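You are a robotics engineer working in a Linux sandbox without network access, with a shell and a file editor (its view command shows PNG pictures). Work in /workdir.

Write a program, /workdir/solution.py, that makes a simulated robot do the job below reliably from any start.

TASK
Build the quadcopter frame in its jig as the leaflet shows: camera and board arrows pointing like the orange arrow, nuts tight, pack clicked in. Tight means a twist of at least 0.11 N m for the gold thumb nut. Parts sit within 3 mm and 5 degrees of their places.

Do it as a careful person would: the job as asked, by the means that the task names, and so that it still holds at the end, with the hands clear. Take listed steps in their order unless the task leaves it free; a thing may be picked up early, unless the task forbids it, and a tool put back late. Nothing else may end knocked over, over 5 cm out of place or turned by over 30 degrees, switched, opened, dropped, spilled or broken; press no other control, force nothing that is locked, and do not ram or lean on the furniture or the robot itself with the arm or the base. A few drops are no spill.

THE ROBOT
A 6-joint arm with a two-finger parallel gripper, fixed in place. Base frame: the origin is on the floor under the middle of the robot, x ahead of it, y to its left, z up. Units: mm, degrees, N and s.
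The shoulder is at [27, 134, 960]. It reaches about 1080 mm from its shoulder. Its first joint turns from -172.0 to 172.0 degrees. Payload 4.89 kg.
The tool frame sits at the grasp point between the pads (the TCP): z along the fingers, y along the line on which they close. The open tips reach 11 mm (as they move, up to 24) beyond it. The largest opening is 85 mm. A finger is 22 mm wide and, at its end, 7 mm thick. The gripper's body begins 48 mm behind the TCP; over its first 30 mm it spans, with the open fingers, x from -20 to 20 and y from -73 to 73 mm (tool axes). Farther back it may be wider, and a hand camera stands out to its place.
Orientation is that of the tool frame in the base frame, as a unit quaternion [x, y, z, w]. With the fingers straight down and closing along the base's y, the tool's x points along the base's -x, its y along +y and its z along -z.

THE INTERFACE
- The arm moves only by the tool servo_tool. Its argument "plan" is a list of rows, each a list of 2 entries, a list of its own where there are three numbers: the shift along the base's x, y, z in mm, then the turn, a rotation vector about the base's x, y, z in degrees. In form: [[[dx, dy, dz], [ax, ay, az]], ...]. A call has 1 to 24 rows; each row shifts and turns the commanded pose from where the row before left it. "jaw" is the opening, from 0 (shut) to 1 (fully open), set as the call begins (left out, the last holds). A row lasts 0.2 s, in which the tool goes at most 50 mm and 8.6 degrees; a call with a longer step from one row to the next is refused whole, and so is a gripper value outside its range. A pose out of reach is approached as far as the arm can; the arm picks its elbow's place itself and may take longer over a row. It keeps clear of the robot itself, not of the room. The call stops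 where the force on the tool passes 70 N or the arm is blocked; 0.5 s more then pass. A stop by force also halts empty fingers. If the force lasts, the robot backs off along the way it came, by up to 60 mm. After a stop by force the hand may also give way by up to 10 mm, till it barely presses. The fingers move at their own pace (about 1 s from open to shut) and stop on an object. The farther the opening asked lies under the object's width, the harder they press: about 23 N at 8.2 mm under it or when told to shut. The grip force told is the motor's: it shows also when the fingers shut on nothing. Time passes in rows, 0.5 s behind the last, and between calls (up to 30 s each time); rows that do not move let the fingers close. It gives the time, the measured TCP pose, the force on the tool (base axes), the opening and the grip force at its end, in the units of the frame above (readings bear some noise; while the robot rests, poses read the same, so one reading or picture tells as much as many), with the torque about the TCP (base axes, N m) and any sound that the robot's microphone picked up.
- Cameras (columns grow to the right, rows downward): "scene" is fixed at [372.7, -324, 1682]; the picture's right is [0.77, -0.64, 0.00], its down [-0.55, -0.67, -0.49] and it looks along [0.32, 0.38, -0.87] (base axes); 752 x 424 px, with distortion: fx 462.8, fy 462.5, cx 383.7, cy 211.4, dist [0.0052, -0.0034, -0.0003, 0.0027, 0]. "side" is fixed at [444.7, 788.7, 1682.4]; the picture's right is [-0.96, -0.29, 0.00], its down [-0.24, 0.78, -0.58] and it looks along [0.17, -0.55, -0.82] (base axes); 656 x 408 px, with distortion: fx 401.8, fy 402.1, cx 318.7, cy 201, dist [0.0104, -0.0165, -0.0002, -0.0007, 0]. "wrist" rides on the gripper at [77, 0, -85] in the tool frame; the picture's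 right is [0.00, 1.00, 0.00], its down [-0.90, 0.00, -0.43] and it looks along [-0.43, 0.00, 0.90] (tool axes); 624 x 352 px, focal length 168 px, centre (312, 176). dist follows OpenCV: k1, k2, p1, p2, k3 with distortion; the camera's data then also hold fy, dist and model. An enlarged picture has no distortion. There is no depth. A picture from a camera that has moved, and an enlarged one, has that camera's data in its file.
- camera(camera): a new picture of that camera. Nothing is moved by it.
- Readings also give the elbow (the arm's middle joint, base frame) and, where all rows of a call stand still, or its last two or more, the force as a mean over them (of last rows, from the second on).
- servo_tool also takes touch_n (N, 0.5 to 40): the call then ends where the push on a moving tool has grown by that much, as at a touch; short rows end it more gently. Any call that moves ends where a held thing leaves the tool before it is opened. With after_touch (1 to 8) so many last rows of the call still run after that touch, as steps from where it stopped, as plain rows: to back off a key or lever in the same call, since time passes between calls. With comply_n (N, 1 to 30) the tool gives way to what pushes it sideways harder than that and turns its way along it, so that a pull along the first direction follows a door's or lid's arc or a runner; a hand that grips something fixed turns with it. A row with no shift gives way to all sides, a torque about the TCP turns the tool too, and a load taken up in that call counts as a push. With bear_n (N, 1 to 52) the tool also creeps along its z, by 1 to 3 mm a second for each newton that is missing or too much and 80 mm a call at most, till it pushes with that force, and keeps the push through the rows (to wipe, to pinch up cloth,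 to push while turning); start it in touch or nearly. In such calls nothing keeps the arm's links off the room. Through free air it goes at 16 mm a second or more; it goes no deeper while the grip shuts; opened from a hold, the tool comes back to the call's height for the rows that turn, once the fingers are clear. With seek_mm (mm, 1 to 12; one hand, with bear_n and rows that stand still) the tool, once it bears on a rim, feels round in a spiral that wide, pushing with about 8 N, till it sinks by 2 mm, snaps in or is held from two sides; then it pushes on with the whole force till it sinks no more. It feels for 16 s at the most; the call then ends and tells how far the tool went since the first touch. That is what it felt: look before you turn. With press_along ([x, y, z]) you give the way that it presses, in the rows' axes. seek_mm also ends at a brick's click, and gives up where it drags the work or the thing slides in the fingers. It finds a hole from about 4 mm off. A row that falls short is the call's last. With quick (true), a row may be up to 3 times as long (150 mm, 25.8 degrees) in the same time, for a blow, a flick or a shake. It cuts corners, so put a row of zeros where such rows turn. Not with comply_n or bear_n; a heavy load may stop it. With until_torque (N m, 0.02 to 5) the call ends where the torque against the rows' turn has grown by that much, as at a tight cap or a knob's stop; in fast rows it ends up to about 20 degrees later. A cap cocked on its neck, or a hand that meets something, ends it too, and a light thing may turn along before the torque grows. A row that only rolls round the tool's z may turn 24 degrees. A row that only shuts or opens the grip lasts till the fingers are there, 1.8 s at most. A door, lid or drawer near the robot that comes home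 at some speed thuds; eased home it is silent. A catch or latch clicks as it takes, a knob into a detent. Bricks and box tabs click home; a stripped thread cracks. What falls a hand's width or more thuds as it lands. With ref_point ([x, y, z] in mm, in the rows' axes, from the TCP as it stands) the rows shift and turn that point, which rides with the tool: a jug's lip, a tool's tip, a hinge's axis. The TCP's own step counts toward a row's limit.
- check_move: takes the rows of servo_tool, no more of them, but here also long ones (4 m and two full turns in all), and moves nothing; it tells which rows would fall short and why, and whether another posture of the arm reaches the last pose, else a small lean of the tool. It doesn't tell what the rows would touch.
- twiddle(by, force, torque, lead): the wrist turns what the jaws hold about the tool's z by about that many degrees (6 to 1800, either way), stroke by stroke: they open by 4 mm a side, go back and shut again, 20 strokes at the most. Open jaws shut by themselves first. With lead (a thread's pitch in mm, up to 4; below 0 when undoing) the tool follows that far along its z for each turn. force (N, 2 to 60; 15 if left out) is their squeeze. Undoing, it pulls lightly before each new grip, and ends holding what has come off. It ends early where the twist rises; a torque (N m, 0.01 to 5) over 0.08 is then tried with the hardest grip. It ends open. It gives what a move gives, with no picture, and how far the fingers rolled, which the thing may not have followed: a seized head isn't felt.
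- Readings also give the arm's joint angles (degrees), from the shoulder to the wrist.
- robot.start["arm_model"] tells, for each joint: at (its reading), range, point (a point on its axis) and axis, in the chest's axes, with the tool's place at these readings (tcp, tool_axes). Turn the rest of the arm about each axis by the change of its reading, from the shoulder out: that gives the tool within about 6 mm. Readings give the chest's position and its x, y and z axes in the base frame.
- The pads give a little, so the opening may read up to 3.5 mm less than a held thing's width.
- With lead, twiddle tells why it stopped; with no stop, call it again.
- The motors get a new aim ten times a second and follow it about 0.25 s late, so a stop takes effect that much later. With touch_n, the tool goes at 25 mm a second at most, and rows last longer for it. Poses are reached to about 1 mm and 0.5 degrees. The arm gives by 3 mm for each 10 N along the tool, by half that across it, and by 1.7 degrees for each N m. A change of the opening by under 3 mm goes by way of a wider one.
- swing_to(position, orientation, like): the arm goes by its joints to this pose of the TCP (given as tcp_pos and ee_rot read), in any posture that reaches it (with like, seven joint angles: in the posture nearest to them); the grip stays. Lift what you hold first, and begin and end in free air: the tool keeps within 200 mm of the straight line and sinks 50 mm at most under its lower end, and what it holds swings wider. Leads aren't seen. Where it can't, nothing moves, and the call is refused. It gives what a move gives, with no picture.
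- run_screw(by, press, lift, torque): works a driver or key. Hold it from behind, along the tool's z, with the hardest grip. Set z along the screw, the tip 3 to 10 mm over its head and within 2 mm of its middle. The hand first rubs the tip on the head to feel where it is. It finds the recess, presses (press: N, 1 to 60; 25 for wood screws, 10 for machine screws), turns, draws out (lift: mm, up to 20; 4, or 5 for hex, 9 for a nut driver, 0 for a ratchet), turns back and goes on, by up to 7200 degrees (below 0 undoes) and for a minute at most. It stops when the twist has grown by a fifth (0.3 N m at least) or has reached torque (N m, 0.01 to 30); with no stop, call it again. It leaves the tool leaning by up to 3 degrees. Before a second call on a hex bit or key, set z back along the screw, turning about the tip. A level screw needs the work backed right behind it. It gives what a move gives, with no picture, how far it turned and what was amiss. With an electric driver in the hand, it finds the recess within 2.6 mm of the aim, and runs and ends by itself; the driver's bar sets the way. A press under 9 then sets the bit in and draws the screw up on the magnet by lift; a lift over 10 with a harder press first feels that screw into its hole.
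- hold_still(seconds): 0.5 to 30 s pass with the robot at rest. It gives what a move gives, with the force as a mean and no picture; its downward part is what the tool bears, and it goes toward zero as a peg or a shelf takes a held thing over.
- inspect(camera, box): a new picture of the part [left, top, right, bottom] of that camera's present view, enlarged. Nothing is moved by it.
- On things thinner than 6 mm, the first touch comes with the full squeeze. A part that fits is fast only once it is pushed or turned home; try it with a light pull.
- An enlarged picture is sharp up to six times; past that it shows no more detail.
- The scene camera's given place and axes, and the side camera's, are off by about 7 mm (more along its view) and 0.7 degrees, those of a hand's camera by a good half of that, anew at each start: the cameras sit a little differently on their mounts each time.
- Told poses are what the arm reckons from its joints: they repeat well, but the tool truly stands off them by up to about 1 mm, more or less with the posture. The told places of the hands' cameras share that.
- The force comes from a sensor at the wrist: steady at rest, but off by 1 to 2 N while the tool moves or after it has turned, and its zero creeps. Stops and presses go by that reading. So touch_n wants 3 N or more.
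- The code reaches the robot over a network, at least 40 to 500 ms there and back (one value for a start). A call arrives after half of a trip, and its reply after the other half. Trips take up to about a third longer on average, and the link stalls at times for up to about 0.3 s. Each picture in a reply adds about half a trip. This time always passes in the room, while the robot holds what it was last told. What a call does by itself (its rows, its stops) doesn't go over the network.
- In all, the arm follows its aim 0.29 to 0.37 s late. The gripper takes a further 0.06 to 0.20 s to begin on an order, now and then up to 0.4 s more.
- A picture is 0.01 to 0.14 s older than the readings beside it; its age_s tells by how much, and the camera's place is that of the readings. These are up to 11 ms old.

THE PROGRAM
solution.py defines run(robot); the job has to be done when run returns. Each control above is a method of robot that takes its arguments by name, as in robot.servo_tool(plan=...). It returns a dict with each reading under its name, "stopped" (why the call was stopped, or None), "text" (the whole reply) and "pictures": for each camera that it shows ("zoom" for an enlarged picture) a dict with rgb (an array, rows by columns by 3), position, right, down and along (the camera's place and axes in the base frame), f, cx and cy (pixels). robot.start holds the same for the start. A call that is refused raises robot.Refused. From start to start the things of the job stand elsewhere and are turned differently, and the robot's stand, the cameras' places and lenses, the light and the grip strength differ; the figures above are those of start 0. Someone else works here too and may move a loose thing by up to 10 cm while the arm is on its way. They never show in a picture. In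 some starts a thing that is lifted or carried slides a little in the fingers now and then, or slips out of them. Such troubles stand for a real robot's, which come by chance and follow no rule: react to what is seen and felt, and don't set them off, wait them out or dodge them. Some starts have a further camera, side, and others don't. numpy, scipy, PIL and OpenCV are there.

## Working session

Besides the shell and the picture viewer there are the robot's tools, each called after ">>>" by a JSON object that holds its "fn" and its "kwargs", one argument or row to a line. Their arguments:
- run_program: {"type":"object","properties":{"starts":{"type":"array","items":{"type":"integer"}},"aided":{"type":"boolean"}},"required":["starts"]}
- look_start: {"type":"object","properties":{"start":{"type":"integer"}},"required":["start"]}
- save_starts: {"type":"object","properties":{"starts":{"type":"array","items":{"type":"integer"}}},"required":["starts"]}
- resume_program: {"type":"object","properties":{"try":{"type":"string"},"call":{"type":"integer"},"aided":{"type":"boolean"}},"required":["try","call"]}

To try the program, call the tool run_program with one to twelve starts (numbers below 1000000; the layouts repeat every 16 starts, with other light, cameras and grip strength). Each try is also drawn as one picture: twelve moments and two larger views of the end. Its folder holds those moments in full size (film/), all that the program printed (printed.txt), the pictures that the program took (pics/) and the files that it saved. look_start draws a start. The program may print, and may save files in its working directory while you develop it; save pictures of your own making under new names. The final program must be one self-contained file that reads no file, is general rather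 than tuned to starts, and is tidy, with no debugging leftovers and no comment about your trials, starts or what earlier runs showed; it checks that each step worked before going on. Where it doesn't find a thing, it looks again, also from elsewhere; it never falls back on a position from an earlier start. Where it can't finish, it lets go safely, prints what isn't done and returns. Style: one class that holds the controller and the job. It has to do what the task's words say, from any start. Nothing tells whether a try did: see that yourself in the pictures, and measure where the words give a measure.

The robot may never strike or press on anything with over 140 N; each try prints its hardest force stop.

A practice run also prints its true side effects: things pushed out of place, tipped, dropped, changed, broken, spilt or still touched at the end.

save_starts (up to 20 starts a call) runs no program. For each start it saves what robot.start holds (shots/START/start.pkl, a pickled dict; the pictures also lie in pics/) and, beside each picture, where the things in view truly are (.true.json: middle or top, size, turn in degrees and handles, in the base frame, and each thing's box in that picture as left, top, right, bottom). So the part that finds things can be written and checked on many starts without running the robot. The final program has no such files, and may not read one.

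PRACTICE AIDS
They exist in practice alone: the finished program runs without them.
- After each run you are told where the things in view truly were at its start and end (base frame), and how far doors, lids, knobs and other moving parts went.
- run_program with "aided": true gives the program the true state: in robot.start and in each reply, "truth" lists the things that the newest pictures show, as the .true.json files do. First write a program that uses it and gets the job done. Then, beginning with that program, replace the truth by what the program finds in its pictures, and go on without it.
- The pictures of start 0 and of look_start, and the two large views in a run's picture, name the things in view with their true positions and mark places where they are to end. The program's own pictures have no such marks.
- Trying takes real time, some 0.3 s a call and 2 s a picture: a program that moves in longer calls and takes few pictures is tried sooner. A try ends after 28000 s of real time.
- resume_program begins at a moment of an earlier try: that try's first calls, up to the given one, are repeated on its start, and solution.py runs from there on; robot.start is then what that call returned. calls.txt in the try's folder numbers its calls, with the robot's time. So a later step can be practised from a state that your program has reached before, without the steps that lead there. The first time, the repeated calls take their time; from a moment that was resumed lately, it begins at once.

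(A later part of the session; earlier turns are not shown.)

```bash
cd /workdir/dev; cat s7_job.py
```

```text
    # ------------------------------------------------------------ clearing the way

    def loose_ones(self, kind):
        """The parts of a kind that are still to be built in; the table is searched anew if none is known."""
        for attempt in range(4):
            found = [t for t in self.things if t.kind == kind and t.loose]
            if found:
                return found
            self.take_stock(self.circle_jig() if attempt == 1 else self.survey(height=310 - 20 * attempt))
        raise RuntimeError(f"no {kind} is to be found")

    def look_at(self, thing):
        """Measure a thing from where it would be gripped."""
        options = self.pick_options(thing, True) or self.pick_options(thing, False, STEEPEST)
        return self.locate(thing, thing.T @ options[0].grip.T if options else self.aim)

    def find_strays(self):
        """Find out where the things that slipped from the fingers have come to rest."""
        for thing in [t for t in self.things if not t.sure]:
            self.look_at(thing)
            for pictures in (self.circle_jig, self.survey):
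                if self.missing(thing.kind):
                    self.take_stock(pictures())

    def park(self, thing):
        """Move a thing to a free place on the table; where it can't be gripped, move a neighbour out of the way."""
        plan = self.plan_parking(thing)
        if not plan:
            own = carry(thing.T, thing.form.skin[::5])
            gaps = [(np.linalg.norm(own[:, None] - carry(t.T, t.form.skin[::5]), axis=2).min(), t)
                    for t in self.things if t.loose and t is not thing]
            movable = (t for gap, t in sorted(gaps, key=lambda pair: pair[0]) if gap < 45 and self.plan_parking(t))
            thing = next(movable, None)
            plan = thing and self.look_at(thing) and self.plan_parking(thing)
        if plan and self.pick(thing, plan):
            self.set_down(plan.goal)

    def on_jig(self, thing):
        return (abs(carry(inv(self.jig) @ thing.T, thing.form.skin)[:, :2]) < (104, 96)).all(1).any()

    def clear_jig(self, but=None):
        """Take all the loose parts but those of one kind off the jig, the uppermost first."""
        for _ in range(16):
            self.find_strays()
            others = [t for t in self.things if t.loose and t.kind != but and self.on_jig(t)]
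            if not others:
                return
            thing = max(others, key=lambda t: carry(t.T, t.form.skin)[:, 2].min())
            if self.look_at(thing) and self.on_jig(thing):
                self.park(thing)
        raise RuntimeError("the jig could not be cleared")

    # ------------------------------------------------------------ building

    def line_up(self, target):
        """Bring the held thing to a pose by sight; tells whether it is still in the fingers."""
        for rounds_left in (2, 1, 0):
            view = self.holding() and self.see_held()
            if not view:
                return False
            have, skin = view.tool @ self.held.in_hand, self.held.form.skin
            if self.held.kind == "nut":
                target = pose(target[:3, 3], swing(have[:3, 2], target[:3, 2]) @ have[:3, :3])
            self.note("line up", inv(target) @ have)
            if abs(carry(target, skin) - carry(have, skin))[:, :2].max() < (.7 if rounds_left == 1 else .5) or not rounds_left:
                return True
            end = target @ inv(have) @ self.aim
            if angle(end[:3, 2], self.aim[:3, 2]) > 9:
                return False
            self.follow(between(self.aim, shifted(end, 4 * Z), 5) + between(shifted(end, 4 * Z), end, 2), rest=2)

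    def height_over(self, goal):
        """How far the held thing stands over its seat."""
        thing = self.held
        return (carry(self.tool() @ thing.in_hand, thing.form.middle) - carry(goal, thing.form.middle))[2]

    def bear(self, force, **options):
        """Press the held thing down for a moment."""
        self.follow([], rest=7, bear_n=force, press_along=[0, 0, -1], **options)
        self.aim = self.tool()

    def insert(self, goal, entry):
        """Lower the held thing over its guides; tells whether it is on them. If not, it is lifted clear again.

        What is already threaded on is only pushed further: pulled back, it could jam and lift the frame.
        """
        thing = self.held
        hover = shifted(goal, (entry + 2.5) * Z)
        home = {"nut": 5.7, "bottom": 1.6}.get(thing.kind, 2.2)
        threaded = home if thing.kind in ("nut", "bottom", "pack") else entry - 3.5
        if not self.travel(hover @ inv(thing.in_hand)):
            return False
        for attempt, (x, y) in enumerate(((0, 0), (0, 0), (.9, 0), (-.9, 0), (0, .8), (0, -.8))):
            if not self.line_up(shifted(hover, self.aim[:3, :3] @ (x, y, 0))):
                return False
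            top, self.heard = self.aim, ""
            self.follow(between(top, shifted(top, -(entry + 5.5) * Z), 2), touch_n=5 + attempt / 2)
            self.note("inserted", self.height_over(goal))
            if self.holding() and home < self.height_over(goal) < (np.inf if attempt % 2 else threaded):
                self.bear(8, seek_mm=2)
                self.note("sought", self.height_over(goal))
            if not self.holding():
                return False
            if thing.kind == "nut" and self.height_over(goal) < 1:
                self.note("inverted nut")
                thing.gripped = thing.in_hand = thing.in_hand @ pose(11 * Z, 180 * X)
                thing.trust = 99.
                self.move(top, 4)
                return False
            if self.height_over(goal) < threaded and (thing.kind != "pack" or self.click_in()):
                return True
            self.move(shifted(self.aim, (top[2, 3] - self.aim[2, 3]) * Z), 4, rest=2)
        return False

    def click_in(self):
        """Press the pack down till its clips are heard to take."""
        for force in (12, 19):
            if not self.heard:
                self.bear(force)
        self.note("click in", self.heard)
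        return "snap" in self.heard or "click" in self.heard

    def tighten(self):
        """Spin the held nut down till the twist shows that it is snug, and nip it up; tells whether that worked."""
        turns = (self.call("twiddle", by=1800, force=15, torque=SNUG, lead=PITCH) for _ in range(6))
        snug = any("rose to the torque" in reply["text"] for reply in turns)
        if snug:
            self.call("twiddle", by=45, force=15, torque=FIRM, lead=PITCH)
        self.aim, self.held = self.tool(), None
        self.move(shifted(self.aim, 35 * Z), 8)
        return snug

    def sits(self, thing, T, goal):
        """Whether a thing at pose T is on its seat."""
        form, off = thing.form, inv(goal) @ T
        spin = 0 if thing.kind == "nut" else abs(wrap(heading(off[:3, 0]) * 360 / form.period)) * form.period / 360
        return np.linalg.norm(carry(off, form.middle) - form.middle) < 2.3 and max(spin, angle(off[:3, 2], Z) - 2 * (thing.kind == "nut")) < 3.5

    def measure_frame(self, plate, others):
        """Whether the bottom plate lies flat in the jig; if so, note its pose, with x along the orange arrow."""
        views, goal = self.circle_jig(), plate.T
        found = fit(plate.form, goal, views, 2.5, (1, 1, 1, .3, .3, 1), others)
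        self.note("frame", found, inv(goal) @ found.T)
        if found.score < .4 or found.T[2, 3] - goal[2, 3] > 1.1 or angle(found.T[:3, 2], goal[:3, 2]) > .7:
            return False
        ways = [found.T @ pose(rot=a * Z) for a in (0, 180)]
        plate.T = self.frame = max(ways, key=lambda T: np.mean(samples(views, "orange", carry(T, ORANGE_ARROW - 9.7 * Z))))
        return True

    def in_place(self, thing, goal):
        """Whether pictures show a thing on its seat. If not, the thing is noted where they show it."""
        thing.T, others = goal, self.solids(thing, carry(goal, thing.form.middle))
        if thing.kind == "bottom":
            return self.measure_frame(thing, others)
        found = fit(thing.form, goal, [self.picture(carry(goal, thing.form.skin), 8)], 3, (2, 2, 3, 3, 3, 2), others)
        self.note("in place", found, inv(goal) @ found.T)
        if found.score > .38 and self.sits(thing, found.T, goal) or self.examine(thing, self.aim) and self.sits(thing, thing.T, goal):
            thing.T = goal
            return True
        return False

    def fit_part(self, kind, seat, entry):
        """Fetch a part and put it in its place."""
        for _ in range(14):
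            self.clear_jig(kind)
            goal = self.frame @ seat
            plans = [(self.plan_fitting(t, goal), t) for t in self.loose_ones(kind)]
            plan, thing = min(plans, key=lambda pair: (pair[0].cost if pair[0] else 50) - 99 * self.on_jig(pair[1]))
            if not (self.locate(thing, thing.T @ plan.grip.T) if plan else self.look_at(thing)):
                continue
            if kind not in ("bottom", "nut", "pack") and self.sits(thing, thing.T, goal):
                thing.T, thing.loose = goal, False
                return
            plan = self.plan_fitting(thing, goal)
            if plan is None:
                self.park(thing)
                continue
            if not self.pick(thing, plan):
                continue
            if not self.insert(plan.goal, entry):
                self.put_aside()
                continue
            if kind != "nut":
                self.move(shifted(self.aim, 1.2 * (kind == "pack") * Z), rest=0)
                self.let_go()
            elif not self.tighten():
                thing.T = plan.goal
                continue
            if self.in_place(thing, plan.goal) or kind in ("nut", "pack"):
                thing.loose = False
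                return
        raise RuntimeError(f"the {kind} could not be fitted")

    def build(self):
        self.get_bearings()
        if any(map(self.missing, PARTS)):
            self.clear_jig()
            self.take_stock(self.circle_jig())
        self.checkpoint()
        for kind, seat, entry in STEPS[self.done:]:
            self.fit_part(kind, seat, entry)
            self.done += 1
            self.checkpoint()

    def work(self):
        """Do the job as far as it goes, and end with the hand empty and clear of the work."""
        try:
            self.build()
            print("The frame is built.")
        except (RuntimeError, ValueError, self.robot.Refused) as trouble:
            self.note(traceback.format_exc())
            print(f"Stopped, as {trouble}. Not fitted:", ", ".join(kind for kind, _, _ in STEPS[self.done:]))
            if self.held:
                self.put_aside()
        self.move(shifted(self.aim, max(0, self.floor + 200 - self.aim[2, 3]) * Z), 30)

    def note(self, *a):
        pass

    def checkpoint(self):
        pass
```

```bash
cd /workdir/dev; cat s6_class.py
```

```text
# ---------------------------------------------------------------- the job

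FIXTURES = ("leaflet", "board tray"), ("arm tray", "plate tray")
FRONT = -240
BOARDS = "blue", "green", "purple"
TWINS = {"bottom": "clip", "clip": "bottom"}
SNUG, FIRM, PITCH = .14, .19, .7
PARTS = {"bottom": 1, "clip": 1, "clamp": 1, "blue": 1, "green": 1, "purple": 1, "camera": 1, "aerial": 1,
         "pack": 1, "arm": 4, "nut": 4}

# The leaflet's steps: the part, its seat on the bottom plate, and how far over that it first meets its guides.
STEPS = ([("bottom", pose(), 5.5)]
         + [("arm", pose((0, 0, 3), (0, 0, a)), 33) for a in (45, 135, -135, -45)]
         + [("clamp", pose((0, 0, 8)), 28), ("blue", pose((0, 0, 11)), 25), ("green", pose((0, 0, 19)), 17),
            ("purple", pose((0, 0, 27)), 9), ("aerial", pose((-70, 0, 3)), 43), ("camera", pose((70, 0, 3)), 43),
            ("clip", pose((0, 0, 36)), 10)]
         + [("nut", pose((x, y, 39)), 7) for x, y in np.array(POSTS)[[0, 2, 1, 3]]]
         + [("pack", pose((0, 0, 39)), 11)])


class FrameBuilder:
    """Finds the parts with the wrist camera and builds them into the jig, one by one."""

    def __init__(self, robot):
        self.robot = robot
        self.forms, self.grips = all_shapes(), all_grips()
        self.reading = robot.start
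        self.aim = self.tool()
        self.mount = MOUNT
        self.things, self.balked = [], []
        self.jig = self.frame = self.held = None
        self.floor = 740.
        self.done = 0
        self.heard = ""

    # ------------------------------------------------------------ moving

    def call(self, name, **arguments):
        reply = getattr(self.robot, name)(**arguments)
        if "tcp_pos" in reply:
            self.reading = reply
        self.heard += "".join(line for line in reply["text"].splitlines() if line.startswith("heard"))
        return reply

    def tool(self):
        return pose(self.reading["tcp_pos"], Rotation.from_quat(self.reading["ee_rot"]).as_matrix())

    def follow(self, path, width=None, rest=1, **options):
        """Lead the tool through some poses, a row each; tells whether it got to the end unhindered."""
        path = list(path) or [self.aim]
        path += [path[-1]] * rest
        if width is not None:
            options["jaw"] = float(np.clip(width / OPEN, 0, 1))
        for first in range(0, len(path), 24):
            part = path[first:first + 24]
            plan = [[(B[:3, 3] - A[:3, 3]).tolist(), turn_of(B @ inv(A)).tolist()] for A, B in zip([self.aim] + part, part)]
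            reply = self.call("servo_tool", plan=plan, **options)
            if reply["stopped"]:
                line = [T for A, B in zip([self.aim] + part, part) for T in between(A, B, .25)] if "row's line" in reply["text"] else []
                self.aim = min(line or [self.tool()], key=lambda T: np.linalg.norm(T[:3, 3] - self.reading["tcp_pos"]))
                return False
            self.aim = part[-1]
        if np.greater(apart(self.aim, self.tool()), (3, 2)).any() and np.linalg.norm(self.reading["contact_force"]) < 3:
            self.aim = self.tool()
        return True

    def move(self, target, step=45., **options):
        return self.follow(between(self.aim, target, step), **options)

    def set_jaws(self, width):
        self.follow([], width, rest=0)

    def skins(self, without=()):
        """Surface points of all that is known on the table."""
        kept = [t for t in self.things if t is not self.held and all(t is not w for w in without)]
        return np.vstack([np.zeros((0, 3))] + [carry(t.T, t.form.skin) for t in kept])

    def solids(self, without, near):
        """The solids of the things around a place, as they may hide another."""
        kept = [t for t in self.things if t is not without and t is not self.held
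                and np.linalg.norm(carry(t.T, t.form.middle) - near) < t.form.reach + 70]
        return np.vstack([np.zeros((0, FACES, 4))] + [moved_solids(t.T, t.form.solids) for t in kept])

    def load(self):
        """The outermost points of the fingers and of what they hold, in the tool frame."""
        width = self.reading["gripper_width"]
        points = np.r_[lattice((-11, 11), (-width / 2 - 12, width / 2 + 12), (24,)), lattice((-20, 20), (-75, 75), (-20,)),
                       lattice((-58, 97), (0,), (-64,))]
        return np.r_[points, carry(self.held.in_hand, self.held.form.skin[::9])] if self.held else points

    def route(self, target):
        """A way to a tool pose: up, over all that lies between, clear of the leaflet, and down."""
        points, load = self.skins(), self.load()
        low = points[points[:, 2] < self.floor + 100]
        tall = np.vstack([np.zeros((0, 3))] + [carry(t.T, t.form.skin) for t in self.things if t.kind == "leaflet"])
        pulled = [shifted(T, -self.jig[:3, 1] * max(0, carry(inv(self.jig), T[:3, 3])[1] + 40)) for T in (self.aim, target)]
        for vias in ([], pulled[:1], pulled[1:], pulled):
            stops = [self.aim] + vias + [target]
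            level = [self.aim] + [T for A, B in zip(stops, stops[1:]) for T in between(A, B, 30)]
            cruise = -np.inf
            for T in level:
                for own, margin in ((carry(T, load), 12), (posture(T).joints - 55 * Z, GIRTH)):
                    under = low[((low[:, :2] > own[:, :2].min(0) - margin) & (low[:, :2] < own[:, :2].max(0) + margin)).all(1)]
                    cruise = max(cruise, under[:, 2].max(initial=self.floor + 38) + 14 + T[2, 3] - own[:, 2].min())
            raised = [shifted(T, max(0, cruise - T[2, 3]) * Z) for T in stops]
            stops = [self.aim] + raised + [target]
            legs = [between(A, B, 45 if k else 30) for k, (A, B) in enumerate(zip(stops, stops[1:])) if max(apart(A, B)) > .01]
            over = [T for A, B in zip(raised, raised[1:]) for T in between(A, B, 30)][:-1]
            if all(posture(T).stretch < 812 and room(T, hand_boxes(0, OPEN), tall, -np.inf) > 5
                   and np.linalg.norm(carry(T, load)[:, None] - tall[::3], axis=2).min(initial=99) > 8 for T in over):
                break
        return [T for leg in legs for T in leg + leg[-1:]]

    def travel(self, target, width=None):
        """Go to a tool pose through free air."""
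        for _ in range(2):
            if self.follow(self.route(target), width):
                return True
            if self.held and not self.holding():
                return False
            self.move(shifted(self.aim, 35 * Z), 15)
        raise RuntimeError("the arm's way is blocked")

    # ------------------------------------------------------------ looking

    def picture(self, points, pad=8.):
        """An enlarged wrist picture that holds some points, with pad mm around them."""
        whole = make_view(np.zeros((352, 624, 0)), self.aim @ self.mount, 168.2, 312, 176)
        pixels = project(whole, points)
        pad *= whole.f / np.linalg.norm(points.mean(0) - whole.camera[:3, 3])
        low, high = pixels.min(0) - pad, pixels.max(0) + pad
        half = np.clip(((high - low) / whole.size).max(), 1 / 6, .99) * whole.size / 2
        middle = np.clip((low + high) / 2, half + .1, whole.size - half - .1)
        p = self.call("inspect", camera="wrist", box=[*map(float, middle - half), *map(float, middle + half)])["pictures"]["zoom"]
        axes = Rotation.from_matrix(np.c_[p["right"], p["down"], p["along"]]).as_matrix()
        tool = pose(p["position"], axes) @ inv(MOUNT)
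        hand = moved_solids(tool, hand_solids(self.reading["gripper_width"]))
        view = make_view(p["rgb"], tool @ self.mount, p["f"], p["cx"], p["cy"], hand)
        view.tool = tool
        if np.linalg.norm(self.reading["contact_force"]) < 2.5:
            self.aim = nudged(self.aim, .2 * np.r_[tool[:3, 3] - self.aim[:3, 3], turn_of(tool @ inv(self.aim))], self.aim[:3, 3])
        return view

    def view_of(self, point, yaw, slant, height, lean, half):
        """A picture of the table around a point, from a height over it and at a slant; the tool leans towards it."""
        for more in range(0, 31, 6):
            R = turn(yaw * Z) @ turn(-(lean + more) * Y) @ DOWN
            eye = point + turn(yaw * Z) @ (-height * math.tan(math.radians(slant + more)), 0, height)
            target = pose(eye - R @ MOUNT[:3, 3], R)
            if posture(target).within:
                break
        else:
            return []
        if self.things:
            self.travel(target)
        elif not self.move(target):
            raise RuntimeError("the arm's way is blocked")
        return [self.picture(point[None], half)]

    def find_jig(self):
        """Find the jig by its shape; its y is taken to point away from the robot."""
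        self.move(pose(self.aim[:3, 3] * (1, 1, 0) + 1120 * Z, self.aim[:3, :3]), width=OPEN)
        form, views = self.forms["jig"], []
        for places in (((560, 250), (560, -100)), ((680, -400), (680, 75), (680, 550))):
            for x, y in places:
                views += self.view_of(np.array([x + 170., y, self.floor]), 0, 27, 450, 15, 190)
            for floor in self.floor + np.array([0, -20, 20, -40, 40]):
                found = search(sweep(views, (400, -700), (1150, 800), floor), form, views, 8)[0]
                if found.merit > .33:
                    away = found.T[:3, 1] @ (found.T[:3, 3] - SHOULDER) > 0
                    self.jig = found.T @ pose(rot=(0, 0, 0 if away else 180))
                    return
        raise RuntimeError("the jig is not in sight")

    def calibrate(self, views):
        """Fit the jig's pose and the camera's true seat on the hand together."""
        form, error = self.forms["jig"], np.zeros(6)
        stiffness = np.diag(1 / np.array([30.] * 6 + [5.] * 3 + [1.] * 3) ** 2)
        for span in (8, 8, 6, 4, 2.5, 1.5, 1, .7, .7):
            found = []
            for view in views:
                view.camera = view.tool @ self.mount
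                m = measure(view, form, self.jig, span)
                if m:
                    g, R = m.J[:, :3], view.camera[:3, :3]
                    m.J = np.c_[m.J, -g @ R, -np.radians(np.cross(m.points - view.camera[:3, 3], g)) @ R]
                    found.append(m)
            m = joined(found)
            step, _ = settle(m, m.J, span * np.array([.5, .5, .4, .33, .27, .22]), stiffness, np.r_[np.zeros(6), -error])
            self.jig, error = nudged(self.jig, step[:6], carry(self.jig, form.middle)), error + step[6:]
            self.mount = MOUNT @ pose(error[:3], error[3:])
        self.floor = self.jig[2, 3] - 6

    def circle_jig(self):
        """Pictures of the jig from all round."""
        stands = (0, 20, 0), (120, 20, 0), (90, 35, 25), (0, 35, 25), (-90, 0, -20), (-120, 20, 0)
        return [v for yaw, slant, lean in stands for v in self.view_of(self.jig[:3, 3] + 5 * Z, yaw, slant, 200, lean, 100)]

    def survey(self, spots=None, height=310):
        """Overlapping pictures round some spots, given in the jig's frame, or else of the whole work area."""
        if spots is None:
            spots = [(side * x, y) for y, side in ((-170, 1), (170, -1), (0, 1)) for x in range(-450, 451, 225)]
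        views = []
        for x, y in spots:
            slant = max(0, math.degrees(math.atan2(y + 40, height)))
            views += self.view_of(carry(self.jig, (x, y, 0)), heading(self.jig[:3, 1]), slant, height, max(0, slant - 10), 141)
        return views

    def add(self, kind, T, loose=True):
        thing = SimpleNamespace(kind=kind, form=self.forms[kind], T=T, loose=loose, sure=True, parked=False, trust=1.,
                                grip=None, gripped=None, in_hand=None)
        self.things.append(thing)
        return thing

    def forget(self, thing):
        self.things = [t for t in self.things if t is not thing]

    def crowded(self, kind, T, without=None):
        """Whether a thing at pose T would be inside a known part, or be nearly the same as one of its own kind."""
        form = self.forms[kind]
        for other in self.things:
            there = inv(other.T) @ T
            if other is without or other is self.held or other.kind not in PARTS \
                    or np.linalg.norm(carry(there, form.middle) - other.form.middle) > form.reach + other.form.reach:
                continue
            planes = other.form.solids
            outside = (planes[..., :3] @ carry(there, form.skin[::3]).T + planes[..., 3:]).max(1).min(0)
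            if (outside < (4 if other.kind in (kind, TWINS.get(kind)) else .5)).mean() > .4:
                return True
        return False

    def grids(self, views, centre, reach, raised):
        """Grids of evidence round a place: one on the table and, if raised, two more for what may lie on the frame."""
        low, high, middle = centre - reach, centre + reach, self.jig[:3, 3]
        boxes = [(low, high, 0)] + [(np.maximum(low, middle - 200), np.minimum(high, middle + 200), z) for z in (22, 44) if raised]
        return [sweep(views, a, b, self.floor + z) for a, b, z in boxes if (b - a)[:2].min() > 40]

    def recognise(self, views, kinds, toppled):
        """Look for as many things of some kinds as are missing, and note them."""
        grids = self.grids(views, self.jig[:3, 3], abs(self.jig[:3, :3]) @ (620, 320, 0), self.done > 0 and kinds[0] in PARTS)
        fits = [(found, kind) for kind in kinds if self.missing(kind) for grid in grids
                for found in search(grid, self.forms[kind], views, 8 + 4 * PARTS.get(kind, 5), None, toppled and kind in PARTS)]
        for found, kind in sorted(fits, key=lambda pair: -pair[0].merit):
            form, centre = self.forms[kind], carry(found.T, self.forms[kind].middle)
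            if not self.missing(kind) or found.merit < .2:
                continue
            if kind not in PARTS:
                gap = np.linalg.norm(self.skins([t for t in self.things if t.loose]) - centre, axis=1).min()
                if gap < 25 or abs(found.T[:3, 0] @ self.jig[:3, 0]) < .85 or carry(inv(self.jig), centre)[1] < FRONT:
                    continue
                near, shifts = nearest_views(views, form, found.T), lattice((-8, 0, 8), (-5, 0, 5), (0,))
                T = max((fit(form, found.T @ pose(s), near, 4, form.slack, None, 1.5) for s in shifts), key=lambda f: f.score).T
                T = T @ pose(rot=180 * (kind != "leaflet" and T[:3, 0] @ self.jig[:3, 0] < 0) * Z)
                self.add(kind, shifted(T, (self.floor + 6 * (kind != "leaflet") - T[2, 3]) * Z), False)
            elif np.linalg.norm((centre - SHOULDER)[:2]) < FARTHEST and not self.crowded(kind, found.T):
                self.add(kind, found.T).sure = found.merit > .6
            else:
                continue
            claim(views, form, found.T, kind == "leaflet")

    def missing(self, kind):
        return sum(t.kind == kind for t in self.things) < PARTS.get(kind, 1)

    def take_stock(self, views, toppled=True):
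        """Note all the things that some pictures show and that aren't known yet."""
< truncated lines 266-340 >
...rit < .6 or thing.kind == "nut":
            grids = self.grids(views, centre, half + form.reach, self.done > 0 and self.on_jig(thing))
            starts = [f.T for grid in grids for f in search(grid, form, views, 8, others, best.merit < .45)[:4]]
            if thing.kind == "nut":
                middle = carry(max(map(refined, starts), key=lambda f: f.rank).T, form.middle)
                starts += [pose(middle - R @ form.middle, R) for a in (0, 35, 90) for b in range(0, 360 if a else 1, 30 if a > 40 else 60)
                           for R in [turn(b * Z) @ turn(a * X)]]
            best = max([best, *map(refined, starts)], key=lambda f: f.rank)
        return best

    def mixed_up(self, thing, found, views):
        """The two frame plates share their outline. Tells whether one was taken for the other, and puts that right."""
        if thing.kind not in TWINS or self.done:
            return False
        if fit(self.forms[TWINS[thing.kind]], found.T, views, 2.5).score < max(found.score, .5):
            return False
        thing.T = found.T
        for plate in [t for t in self.things if t.kind in TWINS]:
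            plate.kind = TWINS[plate.kind]
            plate.form, plate.sure = self.forms[plate.kind], False
        return True

    def examine(self, thing, like):
        """Measure a loose thing from close by; it is forgotten if it isn't there."""
        for _ in range(3):
            centre, views = carry(thing.T, thing.form.middle), []
            for T in self.vantages(centre, like):
                self.travel(T, OPEN)
                views.append(self.picture(carry(thing.T, thing.form.skin), 14))
            found = self.best_fit(thing, views, 25) if views else None
            if found and self.mixed_up(thing, found, views):
                return False
            if not found or found.merit < .38:
                break
            thing.T, thing.sure = self.rest_pose(thing, found.T, views), True
            if np.linalg.norm(carry(thing.T, thing.form.middle) - centre) < 14:
                return True
        self.forget(thing)
        return False

    def locate(self, thing, like):
        """Measure a loose thing; where it has gone, look for it round about."""
        if self.examine(thing, like):
            return True
        x, y, _ = carry(inv(self.jig) @ thing.T, thing.form.middle)
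        self.take_stock(self.survey([(x + dx, np.clip(y + dy, -190, 170)) for dx, dy in corners(80, 45)]))
        return False

    def see_held(self):
        """Measure how the held thing lies in the fingers; gives the picture, or None if the thing isn't there."""
        thing = self.held
        view = self.picture(carry(self.aim @ thing.in_hand, thing.form.skin), 5)
        T, axes = view.tool @ thing.gripped, view.tool[:3, :3]
        others = self.solids(thing, carry(T, thing.form.middle))
        found = fit(thing.form, T, [view], 3, (1.5, 1, .6, 1.5, 2, 2), others, axes=axes)
        if found.score < .5:
            starts = [view.tool @ pose((x, 0, z), (0, a, 0)) @ thing.gripped for x, z, a in lattice((-5, 0, 5), (-3, 0, 4), (-12, 0, 12))]
            slid = max((fit(thing.form, T, [view], 5, (5, 1, 4, 3, 12, 3), others, axes=axes) for T in starts), key=lambda f: f.score)
            if slid.score > 1.15 * found.score:
                found, thing.gripped = slid, inv(view.tool) @ slid.T
        if found.score < .33:
            return None
        thing.in_hand = inv(view.tool) @ found.T
        return view

    # ------------------------------------------------------------ gripping

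    def surroundings(self, thing, T):
        """The floor and the points that the hand must avoid round a thing at pose T, the thing's own among them."""
        own, points = carry(T, thing.form.skin), self.skins([thing])
        lowest, centre = own[:, 2].min(), carry(T, thing.form.middle)
        points = points[np.linalg.norm(points - centre, axis=1) < np.where(points[:, 2] > self.floor + 25, 450, 170)]
        points[abs(points[:, 2] - lowest) < 1.3, 2] = lowest
        return np.r_[points, own], lowest if abs(lowest - self.floor) < 2.5 else self.floor

    def reach_into(self, grip, T, around, gap):
        """How far past its spot a grip can reach on a thing at pose T; None if that isn't enough."""
        tool = T @ grip.T
        if not posture(tool).within or not posture(backed(tool, 25)).within:
            return None
        depth = min(grip.depth, room(tool, hand_boxes(grip.width, min(OPEN, grip.width + 2 * gap)), *around) - .3)
        return depth if depth >= grip.least else None

    def pick_options(self, thing, fitting, steepest=STEEP):
        """The grips that can take a thing where it lies, the cheapest first; one that failed twice there is left out."""
        around, options = self.surroundings(thing, thing.T), []
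        for grip in self.grips[thing.kind]:
            tool = thing.T @ grip.T
            if fitting and not grip.fitting or lean_of(tool) >= steepest:
                continue
            failures = sum(np.linalg.norm(tool[:3, 3] - T[:3, 3]) < 7 and abs(tool[:3, 1] @ T[:3, 1]) > .92 for T in self.balked)
            for gap, price in ((7, 0), (4, .4), (2.5, 1)) * int(failures < 2):
                depth = self.reach_into(grip, thing.T, around, gap)
                if depth is not None:
                    cost = (grip.cost + price + 1.5 * failures + (lean_of(tool) / 35) ** 2
                            + 2 * (grip.depth - depth) / (grip.depth - grip.least))
                    options.append(SimpleNamespace(grip=grip, depth=depth, gap=gap, cost=cost))
        return sorted(options, key=lambda option: option.cost)

    def plan_fitting(self, thing, seat):
        """The best grip that both takes a thing where it lies and sets it on its seat."""
        period, best = 30 if thing.kind == "nut" else thing.form.period, None
        seats = [seat @ pose(rot=a * Z) for a in range(0, 360, period)]
        arounds = [self.surroundings(thing, T) for T in seats]
        for option in self.pick_options(thing, True):
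            if best and option.cost > best.cost:
                break
            grip = option.grip
            for T, around in zip(seats, arounds):
                depth = self.reach_into(grip, T, around, 3)
                if depth is None:
                    continue
                last = posture(T @ grip.T).last
                cost = (option.cost + grip.pitch / 8 + 2 * max(0, option.depth - depth) / (grip.depth - grip.least)
                        + abs(last - posture(thing.T @ grip.T).last) / 900 + abs(last) / 900
                        + 1.5 * (thing.kind == "arm" and grip.T[0, 0] > 0))
                if not best or cost < best.cost:
                    best = SimpleNamespace(grip=grip, depth=min(depth, option.depth), gap=option.gap, cost=cost, goal=T)
        return best

    def free_places(self, thing, R):
        """Poses in which a thing, turned by R and then about the vertical, lies by itself on the bare table."""
        taken = np.ones((260, 620), np.uint8)
        taken[:8], taken[-25:], taken[:, :20], taken[:, -20:] = 0, 0, 0, 0
        origin = np.array([-620, -262])
        for other in self.things:
            if other is not thing:
                outline = (carry(inv(self.jig) @ other.T, other.form.skin)[:, :2] - origin) / 2
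                cv2.fillConvexPoly(taken, cv2.convexHull(outline.astype(np.int32)), 0)
        clearance = 2 * cv2.distanceTransform(taken, cv2.DIST_L2, 3)
        spots, here, places = lattice(range(-560, 561, 16), range(-230, 130, 12)), carry(thing.T, thing.form.middle), []
        for yaw in range(0, 360, 30):
            T = pose(rot=self.jig[:3, :3] @ turn(yaw * Z) @ R)
            own = carry(T, thing.form.skin - thing.form.middle)
            cells = ((spots[:, None] + (own[::6] @ self.jig[:3, :2]) - origin) / 2).astype(int).clip(0, (619, 259))
            gaps = clearance[cells[..., 1], cells[..., 0]].min(1)
            centres = carry(self.jig, at_height(spots, 0)) * (1, 1, 0) + (self.floor - own[:, 2].min()) * Z
            costs = (np.linalg.norm(centres - here, axis=1) / 400 - np.minimum(gaps, 36) / 12
                     + np.maximum(np.linalg.norm((centres - SHOULDER)[:, :2], axis=1) - 800, 0) / 20)
            for k in [k for k in np.argsort(costs) if gaps[k] > 10][:12:3]:
                places.append((costs[k], shifted(T, centres[k] - T[:3, :3] @ thing.form.middle)))
        return [T for _, T in sorted(places, key=lambda pair: pair[0])]

    def attitudes(self, thing):
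        """How a thing might be set down, the most helpful first: its turn, and how far the hand may lean for that.

        From a slanting turn it topples the rest of the way.
        """
        form = thing.form
        up, upright = thing.T[2, :3], turn(33 * Y) @ Z if thing.kind == "aerial" else Z
        others = sorted((rest for rest in form.rests if angle(rest, up) > 35 < angle(rest, upright)),
                        key=lambda rest: angle(rest, upright) + angle(rest, up) / 4)
        better = [upright] + [rest for rest in others if angle(rest, upright) < angle(up, upright) - 20]
        worse = [rest for rest in others if angle(up, upright) > 60 and angle(rest, upright) < 120]
        slight, far = (0, 12, 22, 32), (45, 58, 68, 78)
        for rests, slants in ((better, slight), (better, far), ([up] * (not thing.parked) + worse + [up], slight)):
            for rest, slant in itertools.product(rests, slants):
                for towards in (up, Y, -Y, X, -X) if slants is far else (up,):
                    start, beyond = (turn(unit(np.cross(rest, towards)) * a) @ rest for a in (slant, slant + 5))
                    if slants is slight and slant <= angle(rest, up):
                        yield swing(start, Z), STEEP
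                    elif slant < angle(rest, up) and angle(form.ends[(form.ups @ beyond).argmax()], rest) < 15:
                        yield swing(start, Z), STEEPEST

    def plan_parking(self, thing, steepest=STEEP):
        """A grip and a free place for setting a thing down within easy reach, and the right way up if possible."""
        options = self.pick_options(thing, False, steepest)
        for R, lean in self.attitudes(thing):
            usable = [o for o in options if angle(R @ o.grip.T[:3, 2], -Z) < max(lean, lean_of(thing.T @ o.grip.T) + 5)]
            places, best = self.free_places(thing, R)[:32] if usable else [], None
            arounds = [self.surroundings(thing, T) for T in places]
            for option in usable:
                grip = option.grip
                cost = option.cost + (angle(R @ grip.T[:3, 2], -Z) / 35) ** 2
                if best and cost > best.cost:
                    continue
                for rank, (T, around) in enumerate(zip(places, arounds)):
                    depth = self.reach_into(grip, shifted(T, Z), around, 4)
                    if depth is not None:
                        cost += rank / 20 + 2 * max(0, option.depth - depth) / (grip.depth - grip.least)
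                        if not best or cost < best.cost:
                            best = SimpleNamespace(grip=grip, depth=min(depth, option.depth), gap=option.gap, cost=cost, goal=T)
                        break
            if best:
                return best
        return self.plan_parking(thing, STEEPEST) if steepest < STEEPEST else None

    def slipped(self):
        """Whether the held thing has left the fingers."""
        return self.reading["gripper_width"] < self.held.grip.width - 5.5 or "left the tool" in self.reading["text"]

    def holding(self):
        """Whether the fingers still stand as far apart as the held thing is wide."""
        return not self.slipped() and self.reading["gripper_width"] < self.held.grip.width + 3.5

    def pick(self, thing, plan):
        """Grip a thing and lift it off; where a grip has missed before, the fingers feel their way a little deeper."""
        grip = plan.grip
        tool = backed(thing.T @ grip.T, -plan.depth - .8 * (plan.depth < 2))
        width = min(OPEN, grip.width + 2 * plan.gap)
        top = ((tool[:3, 3] - carry(thing.T, thing.form.skin)) @ tool[:3, 2]).max() + tip(width)
        start = backed(tool, min(top, 45) + 10)
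        if np.less(apart(self.aim, start), (45, 8)).all():
            self.move(start, width=width, rest=3)
        else:
            self.travel(start, width)
        self.set_jaws(width)
        deepest = backed(tool, -2.5 * any(apart(T, tool)[0] < 30 for T in self.balked))
        self.balked.append(thing.T @ grip.T)
        path = between(start, backed(tool, 5), 5)
        if not self.follow(path + between(path[-1], deepest, 1.7), rest=2, touch_n=7) and (inv(tool) @ self.aim)[2, 3] < -2.5:
            self.move(start, 15)
            return False
        self.set_jaws(max(0, grip.width - 14))
        thing.grip, self.held = grip, thing
        thing.gripped = thing.in_hand = inv(self.aim) @ thing.T
        if self.holding():
            self.move(shifted(self.aim, 14 * Z), 5, touch_n=12)
            if self.holding() and self.see_held():
                self.balked.pop()
                return True
            self.move(shifted(self.aim, (tool[2, 3] + 1 - self.aim[2, 3]) * Z), 3, touch_n=4)
        self.let_go(width)
        return False

    def let_go(self, width=None):
        """Open the fingers a little and draw them out; what has slipped from them is taken to lie below."""
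        thing, slipped = self.held, self.slipped()
        thing.T, self.held = self.aim @ thing.in_hand, None
        if slipped:
            thing.T = shifted(thing.T, (self.floor + 3 - carry(thing.T, thing.form.skin)[:, 2].min()) * Z)
            thing.sure, thing.trust = False, 1.
        else:
            self.set_jaws(width or thing.grip.width + 6)
        self.follow(between(self.aim, backed(self.aim, 8), 4) + between(backed(self.aim, 8), backed(self.aim, 36), 20))

    def set_down(self, goal):
        """Carry the held thing to a free place and leave it there."""
        thing = self.held
        tool = goal @ inv(thing.in_hand)
        if self.holding() and self.travel(shifted(tool, 12 * Z)) and self.holding():
            self.follow(between(self.aim, shifted(tool, 4 * Z), 4) + between(shifted(tool, 4 * Z), shifted(tool, -.5 * Z), 1.2), touch_n=3.5)
        self.let_go(min(OPEN, thing.grip.width + 8))
        thing.parked = True

    def put_aside(self):
        """Leave the held thing, turned as it is, on the nearest free place."""
        thing = self.held
        thing.T = self.aim @ thing.in_hand
        places = self.free_places(thing, thing.T[:3, :3]) if self.holding() else []
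        boxes = hand_boxes(thing.grip.width, min(OPEN, thing.grip.width + 8))
        for T in places:
            tool = shifted(T @ inv(thing.in_hand), 2 * Z)
            if posture(tool).within and room(tool, boxes, self.skins(), self.floor - 4) > 0:
                return self.set_down(T)
        self.let_go()
```

```bash
cd /workdir/dev; python sm.py 029 | grep -A1 -E "start(292|291|293|295|299|301)" | cut -c1-1400; cat lg.py sv2.py
```

```text
== 029_start291
park(nut) park(nut) park(arm) park(cam) bottom| arm| DROP(arm [-47 48 88])@224 EXFAIL(arm)@229 park(arm) park(arm) arm| arm| park(arm) DROP(arm [-334 -97  88])@342 EXFAIL(arm)@347 park(arm) arm| DROP(cla [ 1 -0 77])@407 park(cla) clamp| DROP(blu [99 24 74])@470 EXFAIL(blu)@475 blue| green| DROP(pur [ 1 0 74])@537 EXFAIL(pur)@542 purple| park(aer) aerial| camera| DROP(cli [ 75 -97 85])@643 clip| DROP(nut [71 21 80])@684 EXFAIL(nut)@689 EXFAIL(nut)@701 EXFAIL(nut)@705 nut| DROP(nut [-70 -21 81])@740 EXFAIL(nut)@745 park(nut) nut| nut| park(nut) nut| DROP(pac [ 96 -30 92])@852 EXFAIL(pac)@857 park(pac) i10.6 i10.4 STOP@918 SOUGHT5.0 i9.9 i9.6 STOP@929 SOUGHT-0.8 INSFAIL@932 ASIDE@936 i10.5 i10.3 STOP@953 SOUGHT-1.0 i9.5 i10.2 SOUGHT3.6 i10.0 i9.2 STOP@981 SOUGHT-2.9 INSFAIL@984 ASIDE@988 i7.6 STOP@1009 SOUGHT-0.5 i9.8 i10.3 STOP@1024 SOUGHT-0.8 i7.2 STOP@1039 SOUGHT-0.7 INSFAIL@1042 ASIDE@1046 i10.6 i10.0 STOP@1071 SOUGHT-0.8 i10.8 STOP@1088 SOUGHT-1.4 i9.9 i7.0 STOP@1103 SOUGHT-0.9 INSFAIL@1106 ASIDE@1111 i10.6 i10.1 SOUGHT3.9 i10.0 STOP@1146 SOUGHT-0.3 i10.2 i6.2 SOUGHT-0.5 INSFAIL@1162 ASIDE@1166 i6.6 i9.7 SOUGHT6.5 i9.9 i9.9 STOP@1204 SOUGHT-1.1 i8.6 SOUGHT6.5 INSFAIL@1218 ASIDE@1223 i7.2 i7.2 STOP@1243 SOUGHT-0.6 i10.1 i10.5 STOP@1256 SOUGHT-0.9 i6.5 i9.0 SOUGHT3.7 INSFAIL@1274 ASIDE@1279 i10.5 i10.0 STOP@1301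 SOUGHT-0.7 i10.7 i10.4 STOP@1314 SOUGHT0.2 i10.1 i10.2 STOP@1327 S
== 029_start292
EXFAIL(arm)@63 ...x4 park(nut) park(arm) EXFAIL(arm)@136 EXFAIL(arm)@140 EXFAIL(arm)@144 bottom| DROP(arm [48 48 91])@187 EXFAIL(arm)@212 EXFAIL(arm)@216 park(arm) arm| park(arm) park(arm) park(arm) park(arm) park(arm) park(arm) park(arm) park(arm) park(arm) park(arm) park(arm) park(arm) park(arm) park(arm)
== 029_start293
park(cli) park(bot) SLIP@100 park(cam) EXFAIL(cam)@106 park(nut) park(cam) STOP@213 SOUGHT-0.3 bottom| [thud]@241 DROP(arm [-334 -69  88])@242 EXFAIL(arm)@247 SLIP@266 INSFAIL@266 ASIDE@267 EXFAIL(arm)@271 arm| park(arm) DROP(arm [-48 48 88])@328 EXFAIL(arm)@333 park(arm) park(arm) arm| park(arm) i27.2 STOP@424 SOUGHT3.4 i27.0 STOP@450 SOUGHT4.3 i27.4 STOP@474 SOUGHT5.1 i27.7 STOP@500 SOUGHT4.8 i27.6 STOP@524 SOUGHT5.7 SLIP@542 PICKFAIL(arm)@543 i27.4 STOP@569 SOUGHT5.0 i27.3 STOP@591 SOUGHT5.0 i27.4 STOP@615 SOUGHT5.0 INSFAIL@635 ASIDE@639 i26.8 STOP@657 SOUGHT2.9 i27.9 STOP@681 SOUGHT5.3 i27.2 STOP@707 SOUGHT5.2
== 029_start295
park(nut) park(aer) park(arm) i5.0 SOUGHT0.7 bottom| arm| DROP(arm [-48 48 97])@210 EXFAIL(arm)@215 park(arm) arm| park(arm) DROP(arm [-310 -104  88])@296 EXFAIL(arm)@301 park(arm) arm| EXFAIL(arm)@349 park(arm) [thud]@389 DROP(arm [-107 -93  88])@390 EXFAIL(arm)@395 park(arm) arm| DROP(cla [ 0 0 77])@455 EXFAIL(cla)@460 ...x13 SLIP@542 PICKFAIL(cla)@543 park(cla)
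== 029_start299
park(cli) bottom| DROP(arm [48 48 93])@165 EXFAIL(arm)@170 arm| park(arm) [thud]@237 DROP(arm [-296 -74  88])@238 park(arm) arm| park(arm) DROP(arm [-61 -50 89])@309 park(arm) arm| park(arm) DROP(arm [-14 -60 89])@382 park(arm) arm| clamp| blue| DROP(gre [189 37 77])@480 green| DROP(pur [127 -2 74])@521 EXFAIL(pur)@526 ...x7 EXFAIL(pur)@724
== 029_start301
park(nut) park(arm) park(arm) DROP(bot [-30 -30 79])@140 bottom| arm| [thud]@217 DROP(arm [-174  15  88])@218 EXFAIL(arm)@223 arm| arm| park(arm) arm| clamp| DROP(blu [48 10 74])@344 park(blu) park(blu) blue| DROP(gre [223 37 73])@419 green| purple| aerial| camera| clip| nut| nut| DROP(nut [-29  5 81])@576 EXFAIL(nut)@581 ...x14 
import sys,re,glob
r,a,b=sys.argv[1],int(sys.argv[2]),int(sys.argv[3])
for l in open(glob.glob(f'/workdir/runs/{r}*')[0]+'/log.txt'):
    m=re.match(r'\s*(\d+)\s+(\S+)\s+(.*)',l)
    if not m or not a<=int(m[1])<=b: continue
    s=re.sub(r'\s+',' ',m[3]); s=re.sub(r'\[\[[^]]*\] \[[^]]*\]\]','',s) if s.startswith(('examine','best_fit','insert ')) else s
    if s.startswith('best_fit'): s='fit'+s[s.index('->'):]
    if s.startswith(('loose_ones','vote','park ')): continue
    s=re.sub(r'M \[[^]]*\]|mean force: \[[^]]*\]|the commanded pose is now the measured one|servo_tool','',s)
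    print(m[1],s[:int(sys.argv[4]) if len(sys.argv)>4 else 190])
exec(open('/workdir/dev/lib.py').read())
ims=[]
for a in sys.argv[1:]:
    r,ns=a.split(':')
    for n in eval('['+ns+']'):
        N=vnums(r); n=N[n] if n<0 else min(N,key=lambda k:abs(k-n))
        v=loadv(r,n);im=cv2.resize(showv(v),None,fx=.64,fy=.64,interpolation=cv2.INTER_AREA);cv2.putText(im,r[-3:]+':'+str(n),(5,15),0,.5,(255,0,255),1);ims.append(im)
tile(ims,'/tmp/a.png',1600)
```

```bash
cd /workdir/dev; sed -n 262,342p s6_class.py
```

```text
        return sum(t.kind == kind for t in self.things) < PARTS.get(kind, 1)

    def take_stock(self, views, toppled=True):
        """Note all the things that some pictures show and that aren't known yet."""
        for view in views:
            view.camera = view.tool @ self.mount
        for thing in self.things:
            claim(views, thing.form, thing.T, thing.kind == "leaflet")
        for attempt in range(4):
            for kinds in (*FIXTURES, list(PARTS)[:-2], list(PARTS)[-2:]):
                if any(map(self.missing, kinds)):
                    self.recognise(views, kinds, toppled or attempt > 0)
            doubtful = [t for t in self.things if not t.sure]
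            if all([self.examine(t, self.aim) for t in sorted(doubtful, key=lambda t: -t.T[:3, 3] @ self.jig[:3, 0])]):
                break

    def get_bearings(self):
        self.find_jig()
        wide = self.survey()
        close = self.circle_jig()
        self.calibrate(wide[-3:-2] + close)
        self.add("jig", self.jig, False)
        self.frame = self.jig @ pose(9.7 * Z)
        self.take_stock(wide + close[::3], False)
        if any(map(self.missing, sum(FIXTURES, ()))):
            self.take_stock(self.survey(height=350), False)

    def vantages(self, point, like):
        """Two free tool poses from which the camera sees a point from different sides, turned nearly like a pose."""
        points, boxes, options = self.skins(), hand_boxes(0, OPEN), []
        outward = unit((point - SHOULDER) * (1, 1, 0))
        turns = [turn(lean * np.cross(outward, Z)) @ turn(yaw * Z) @ DOWN for lean in (0, 15, 30, 42) for yaw in range(0, 360, 30)]
        for R in [like[:3, :3]] + turns:
            T = pose(point, R)
            options.append((len(between(like, pose(like[:3, 3], R), 99)) + lean_of(T) / 10 * (R is not like[:3, :3]), len(options), T))
        for _, _, T in sorted(options):
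            for back in (62, 85, 115):
                shifts = (0, 0), (-65, 45), (-65, -45), (-30, 65), (-30, -65), (-77, 0), (10, 70), (10, -70)
                free = [V for V in (T @ pose((x, y, -back)) for x, y in shifts)
                        if posture(V).within and room(V, boxes, points, self.floor) > 10]
                if len(free) > 1 and apart(free[0], backed(T, back))[0] < 1:
                    return free[1], free[0]
        return ()

    def rest_pose(self, thing, T, views):
        """Of the poses in which a thing looks alike, the one with its arrow or countersinks right, or else its top up."""
        form = thing.form
        if thing.kind == "nut" and abs(T[2, 2]) > .975:
            level = nudged(T, np.r_[0, 0, 0, turn_of(swing(T[:3, 2], T[2, 2] * Z))], carry(T, form.middle))
            T = fit(form, level, views, 1.5, (3, 3, 3, .1, .1, .1)).T
        over = nudged(T, np.r_[0, 0, 0, 180 * T[:3, 0]], carry(T, form.middle))
        if thing.kind in BOARDS:
            others = self.solids(thing, carry(T, form.middle))
            fits = [fit(form, side @ pose(rot=a * Z), views, 2.5, form.slack, others) for side in (T, over) for a in (0, 90, 180, 270)]
            T = max(fits, key=lambda f: f.score + .05 * f.T[2, 2]).T
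        elif form.underside:
            vote = sunk(form, T, views) - sunk(form, over, views)
            self.note("vote", vote, T[2, 2])
            T = over if vote + thing.trust * np.sign(T[:3, 2] @ thing.T[:3, 2]) < 0 else T
        elif thing.kind in ("clamp", "pack", "camera") and T[2, 2] < -.5:
            T = over
        return T @ pose(rot=heading(T[2, :2]) * Z) if thing.kind == "nut" else T

    def best_fit(self, thing, views, half):
        """The best fit of a thing in some close pictures: near where it was, or else within half mm of that."""
        form, centre = thing.form, carry(thing.T, thing.form.middle)
        others = self.solids(thing, centre)

        def refined(T):
            found = fit(form, T, views, 5, form.slack, others)
            found = max(found, fit(form, found.T, views, 2.5, form.slack, others), key=lambda f: f.score)
            stands_out = max(1. if how.tint in ("dark", "copper") else tinted(form, how, found.T, views) for how in form.ways)
            found.merit = found.score * min(1, stands_out / .7) * min(1, found.seen / form.reach / 4) \
                * (carry(found.T, form.skin)[:, 2].min() > self.floor - 3) * (not self.crowded(thing.kind, found.T, thing))
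            found.rank = found.merit * np.mean([in_sight(view, form, found.T) for view in views])
            return found

        best = refined(thing.T)
        if best.merit < .6 or thing.kind == "nut":
            grids = self.grids(views, centre, half + form.reach, self.done > 0 and self.on_jig(thing))
            starts = [f.T for grid in grids for f in search(grid, form, views, 8, others, best.merit < .45)[:4]]
```

```bash
cd /workdir/dev; python lg.py 029_start291 850 935 200 | grep -v -E "inspect|^[0-9]+ (travel|follow)" | head -90; ls /workdir/runs/029_start291 | head -20
```

```text
852 FORCED pack 10 20 [ 96. -30. 92.]
852 insert  11 -> False
853 put_aside -> None
857 fit-> <fit 0.31 m0.31 seen204 >
857 examine <pack [764.1 5. 758. ] yaw -122 tilt 0>  -> False <pack [764.1 5. 758. ] yaw -122 tilt 0>
865 recognised <pack [ 765.8 -121.4 762.5] yaw 22 tilt 91>
869 fit-> <fit 0.67 m0.67 seen633 >
869 examine <pack [ 765.8 -121.4 762.5] yaw 22 tilt 91>  -> True <pack [ 766.4 -121.5 762.5] yaw 22 tilt 92>
869 plan_parking <pack [ 766.4 -121.5 762.5] yaw 22 tilt 92> -> <plan w72 at[ 0. -11. 26.] pitch45 d5.0 gap7 c4.6>
876 see_held -> <..> [[10.87 -0.06 21.83] [ 101.4 -102.2 -40.4]]
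876 pick <pack [ 766.4 -121.5 762.5] yaw 22 tilt 92> <plan w72 at[ 0. -11. 26.] pitch45 d5.0 gap7 c4.6> -> True
881 set_down [[ 623.09 -202.74 739.81] [ -0. 0. -90.2]] -> None
885 fit-> <fit 0.84 m0.84 seen512 >
885 examine <pack [ 623.1 -202.7 754.3] yaw -90 tilt 0>  -> True <pack [ 624.8 -201.5 754.3] yaw -90 tilt 1>
891 see_held -> <..> [[ 0.44 -0.06 32.35] [ -0. -179.7 -0.6]]
891 pick <pack [ 624.8 -201.5 754.3] yaw -90 tilt 1> <plan w34 at[ 0. 0. 41.] pitch0 d9.0 gap7 c0.1> -> True
893 see_held -> <..> [[ 0.53 -0.09 32.17] [ 0.1 -179.9 -0.5]]
893 line up [[0.23 1.13 0.53] [ 0.2 -0.5 -0.2]]
895 see_held -> <..> [[ 0.55 -0.13 32.1 ] [ 0.1 -179.9 -0.7]]
895 line up [[-0.76 -0.16 -0.15] [-0.1 0.4 0.2]]
897 see_held -> <..> [[ 0.56 -0.1 32.11] [ 0.1 -179.9 -0.6]]
897 line up [[1.07 0.1 0.1 ] [-0.4 -0.1 -0.3]]
898 *  {'touch_n': 5.0} z837.20 F [ 0.1 -0.1 0. ]  w 33.90 | stopped in row 5: TOUCH
898 inserted 10.62
900 see_held -> <..> [[ 0.51 -0.1 32.13] [ -0.1 179.9 0.6]]
900 line up [[ 1.1 0.16 -0.63] [-0.3 -0.2 -0.3]]
902 see_held -> <..> [[ 0.49 -0.11 32.16] [ -0.1 180. 0.5]]
902 line up [[-0.3 0.34 0.29] [ 0.4 -0. 0.2]]
903 inserted -0.33
904 *  {'bear_n': 12, 'press_along': [0, 0, -1]} z826.20 F [-1.7 -0.7 10.2]  w 33.90 | 
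905 *  {'bear_n': 19, 'press_along': [0, 0, -1]} z826.20 F [-2.4 1.8 17.7]  w 33.90 | 
905 click in 
907 see_held -> <..> [[ 0.47 -0.11 32.07] [ -0.2 179.9 0.5]]
907 line up [[ 0.41 0.37 -8.81] [ 0.4 -0.1 0.1]]
908 *  {'touch_n': 6.0} z826.00 F [-0.7 0.5 0.3]  w 33.90 | stopped in row 6: TOUCH
908 inserted -0.54
909 *  {'bear_n': 12, 'press_along': [0, 0, -1]} z825.90 F [-1. 2. 10.1]  w 33.90 | 
910 *  {'bear_n': 19, 'press_along': [0, 0, -1]} z825.90 F [-4.8 0.5 17.9]  w 33.90 | 
910 click in 
912 see_held -> <..> [[ 0.45 -0.09 32.12] [ -0.2 179.8 0.5]]
912 line up [[ -1.25 0.73 -14.27] [ 0.6 -0.2 0.2]]
914 see_held -> <..> [[ 0.51 -0.1 32.08] [ 0.1 -180. -0.6]]
914 line up [[-0.41 -1.03 -2.75] [-0.5 0. -0.3]]
916 see_held -> <..> [[ 0.51 -0.07 32.14] [ -0.1 179.9 0.4]]
916 line up [[ 0.03 -0.09 -1.22] [0.2 0.1 0.1]]
917 *  {'touch_n': 6.5} z837.10 F [ 1.3 -0.6 0.1]  w 33.90 | stopped in row 5: TOUCH
917 inserted 10.49
918 *  {'bear_n': 8, 'press_along': [0, 0, -1], 'seek_mm': 2} z831.70 F [ 1.3 -0.7 0.8]  w 33.90 |  / the tool went since the first touch: [-1.4, 2.3, -5.2] / stopped in row 8: it sank and bears again, or
918 sought 5.08
920 see_held -> <..> [[-0.17 0.03 31.7 ] [ -0.2 176.9 -0.2]]
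920 line up [[ 0.13 -2.25 -0.13] [-0.2 -3.7 -0.1]]
922 see_held -> <..> [[-0.23 0.02 31.71] [ -0.3 176.5 -0.4]]
922 line up [[-0.06 0.31 0.28] [-0.1 -0.3 -0.1]]
923 *  {'touch_n': 7.0} z836.10 F [ 0.4 -0.3 0.1]  w 33.90 | stopped in row 6: TOUCH
923 inserted 9.94
925 see_held -> <..> [[-0.23 -0.01 31.71] [ -0.3 176.5 -0.3]]
925 line up [[-0.06 1.77 0.08] [-0. -0.7 -0.2]]
927 see_held -> <..> [[-0.16 0.05 31.67] [ -0.2 176.7 -0.3]]
927 line up [[ 0.01 0.37 -0.22] [-0.1 0.4 0.3]]
928 *  {'touch_n': 7.5} z835.70 F [-0.8 0.5 -1.5]  w 33.90 | stopped in row 6: TOUCH
928 inserted 9.60
929 *  {'bear_n': 8, 'press_along': [0, 0, -1], 'seek_mm': 2} z825.10 F [-0.8 1.2 0.1]  w 33.90 |  / the tool went since the first touch: [1.0, 0.8, -10.7] / stopped in row 8: it sank and bears again, or 
929 sought -0.88
930 *  {'bear_n': 12, 'press_along': [0, 0, -1]} z825.10 F [-3.5 0.8 10.6]  w 33.90 | 
931 *  {'bear_n': 19, 'press_along': [0, 0, -1]} z825.00 F [-5.2 1.1 15.8]  w 33.90 | 
931 click in 
932 insert  11 -> False
calls.txt
film
film.png
log.txt
pics
printed.txt
solution.py
state190.pkl
state211.pkl
state291.pkl
state312.pkl
state394.pkl
state456.pkl
state504.pkl
state524.pkl
state573.pkl
state609.pkl
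state630.pkl
state671.pkl
state727.pkl
```

```bash
cd /workdir/dev; python sv2.py 029_start291:867,869,883,885,893,845,847,849,-1; grep -n "pack" s2_shape.py s5_hand.py s4_find.py s3_see.py
```

```text
s2_shape.py:267:def pack():
s2_shape.py:316:            "camera": camera_mount(), "aerial": aerial_mount(), "clip": clip_plate(), "nut": thumb_nut(), "pack": pack()}
s5_hand.py:151:            "pack": grips([(0, 0, 18)], [Y], 34, (0, 9), any_pitch) + grips([(0, 0, 15)], [X], 72, (-4, 6), any_pitch, 1, False)
```

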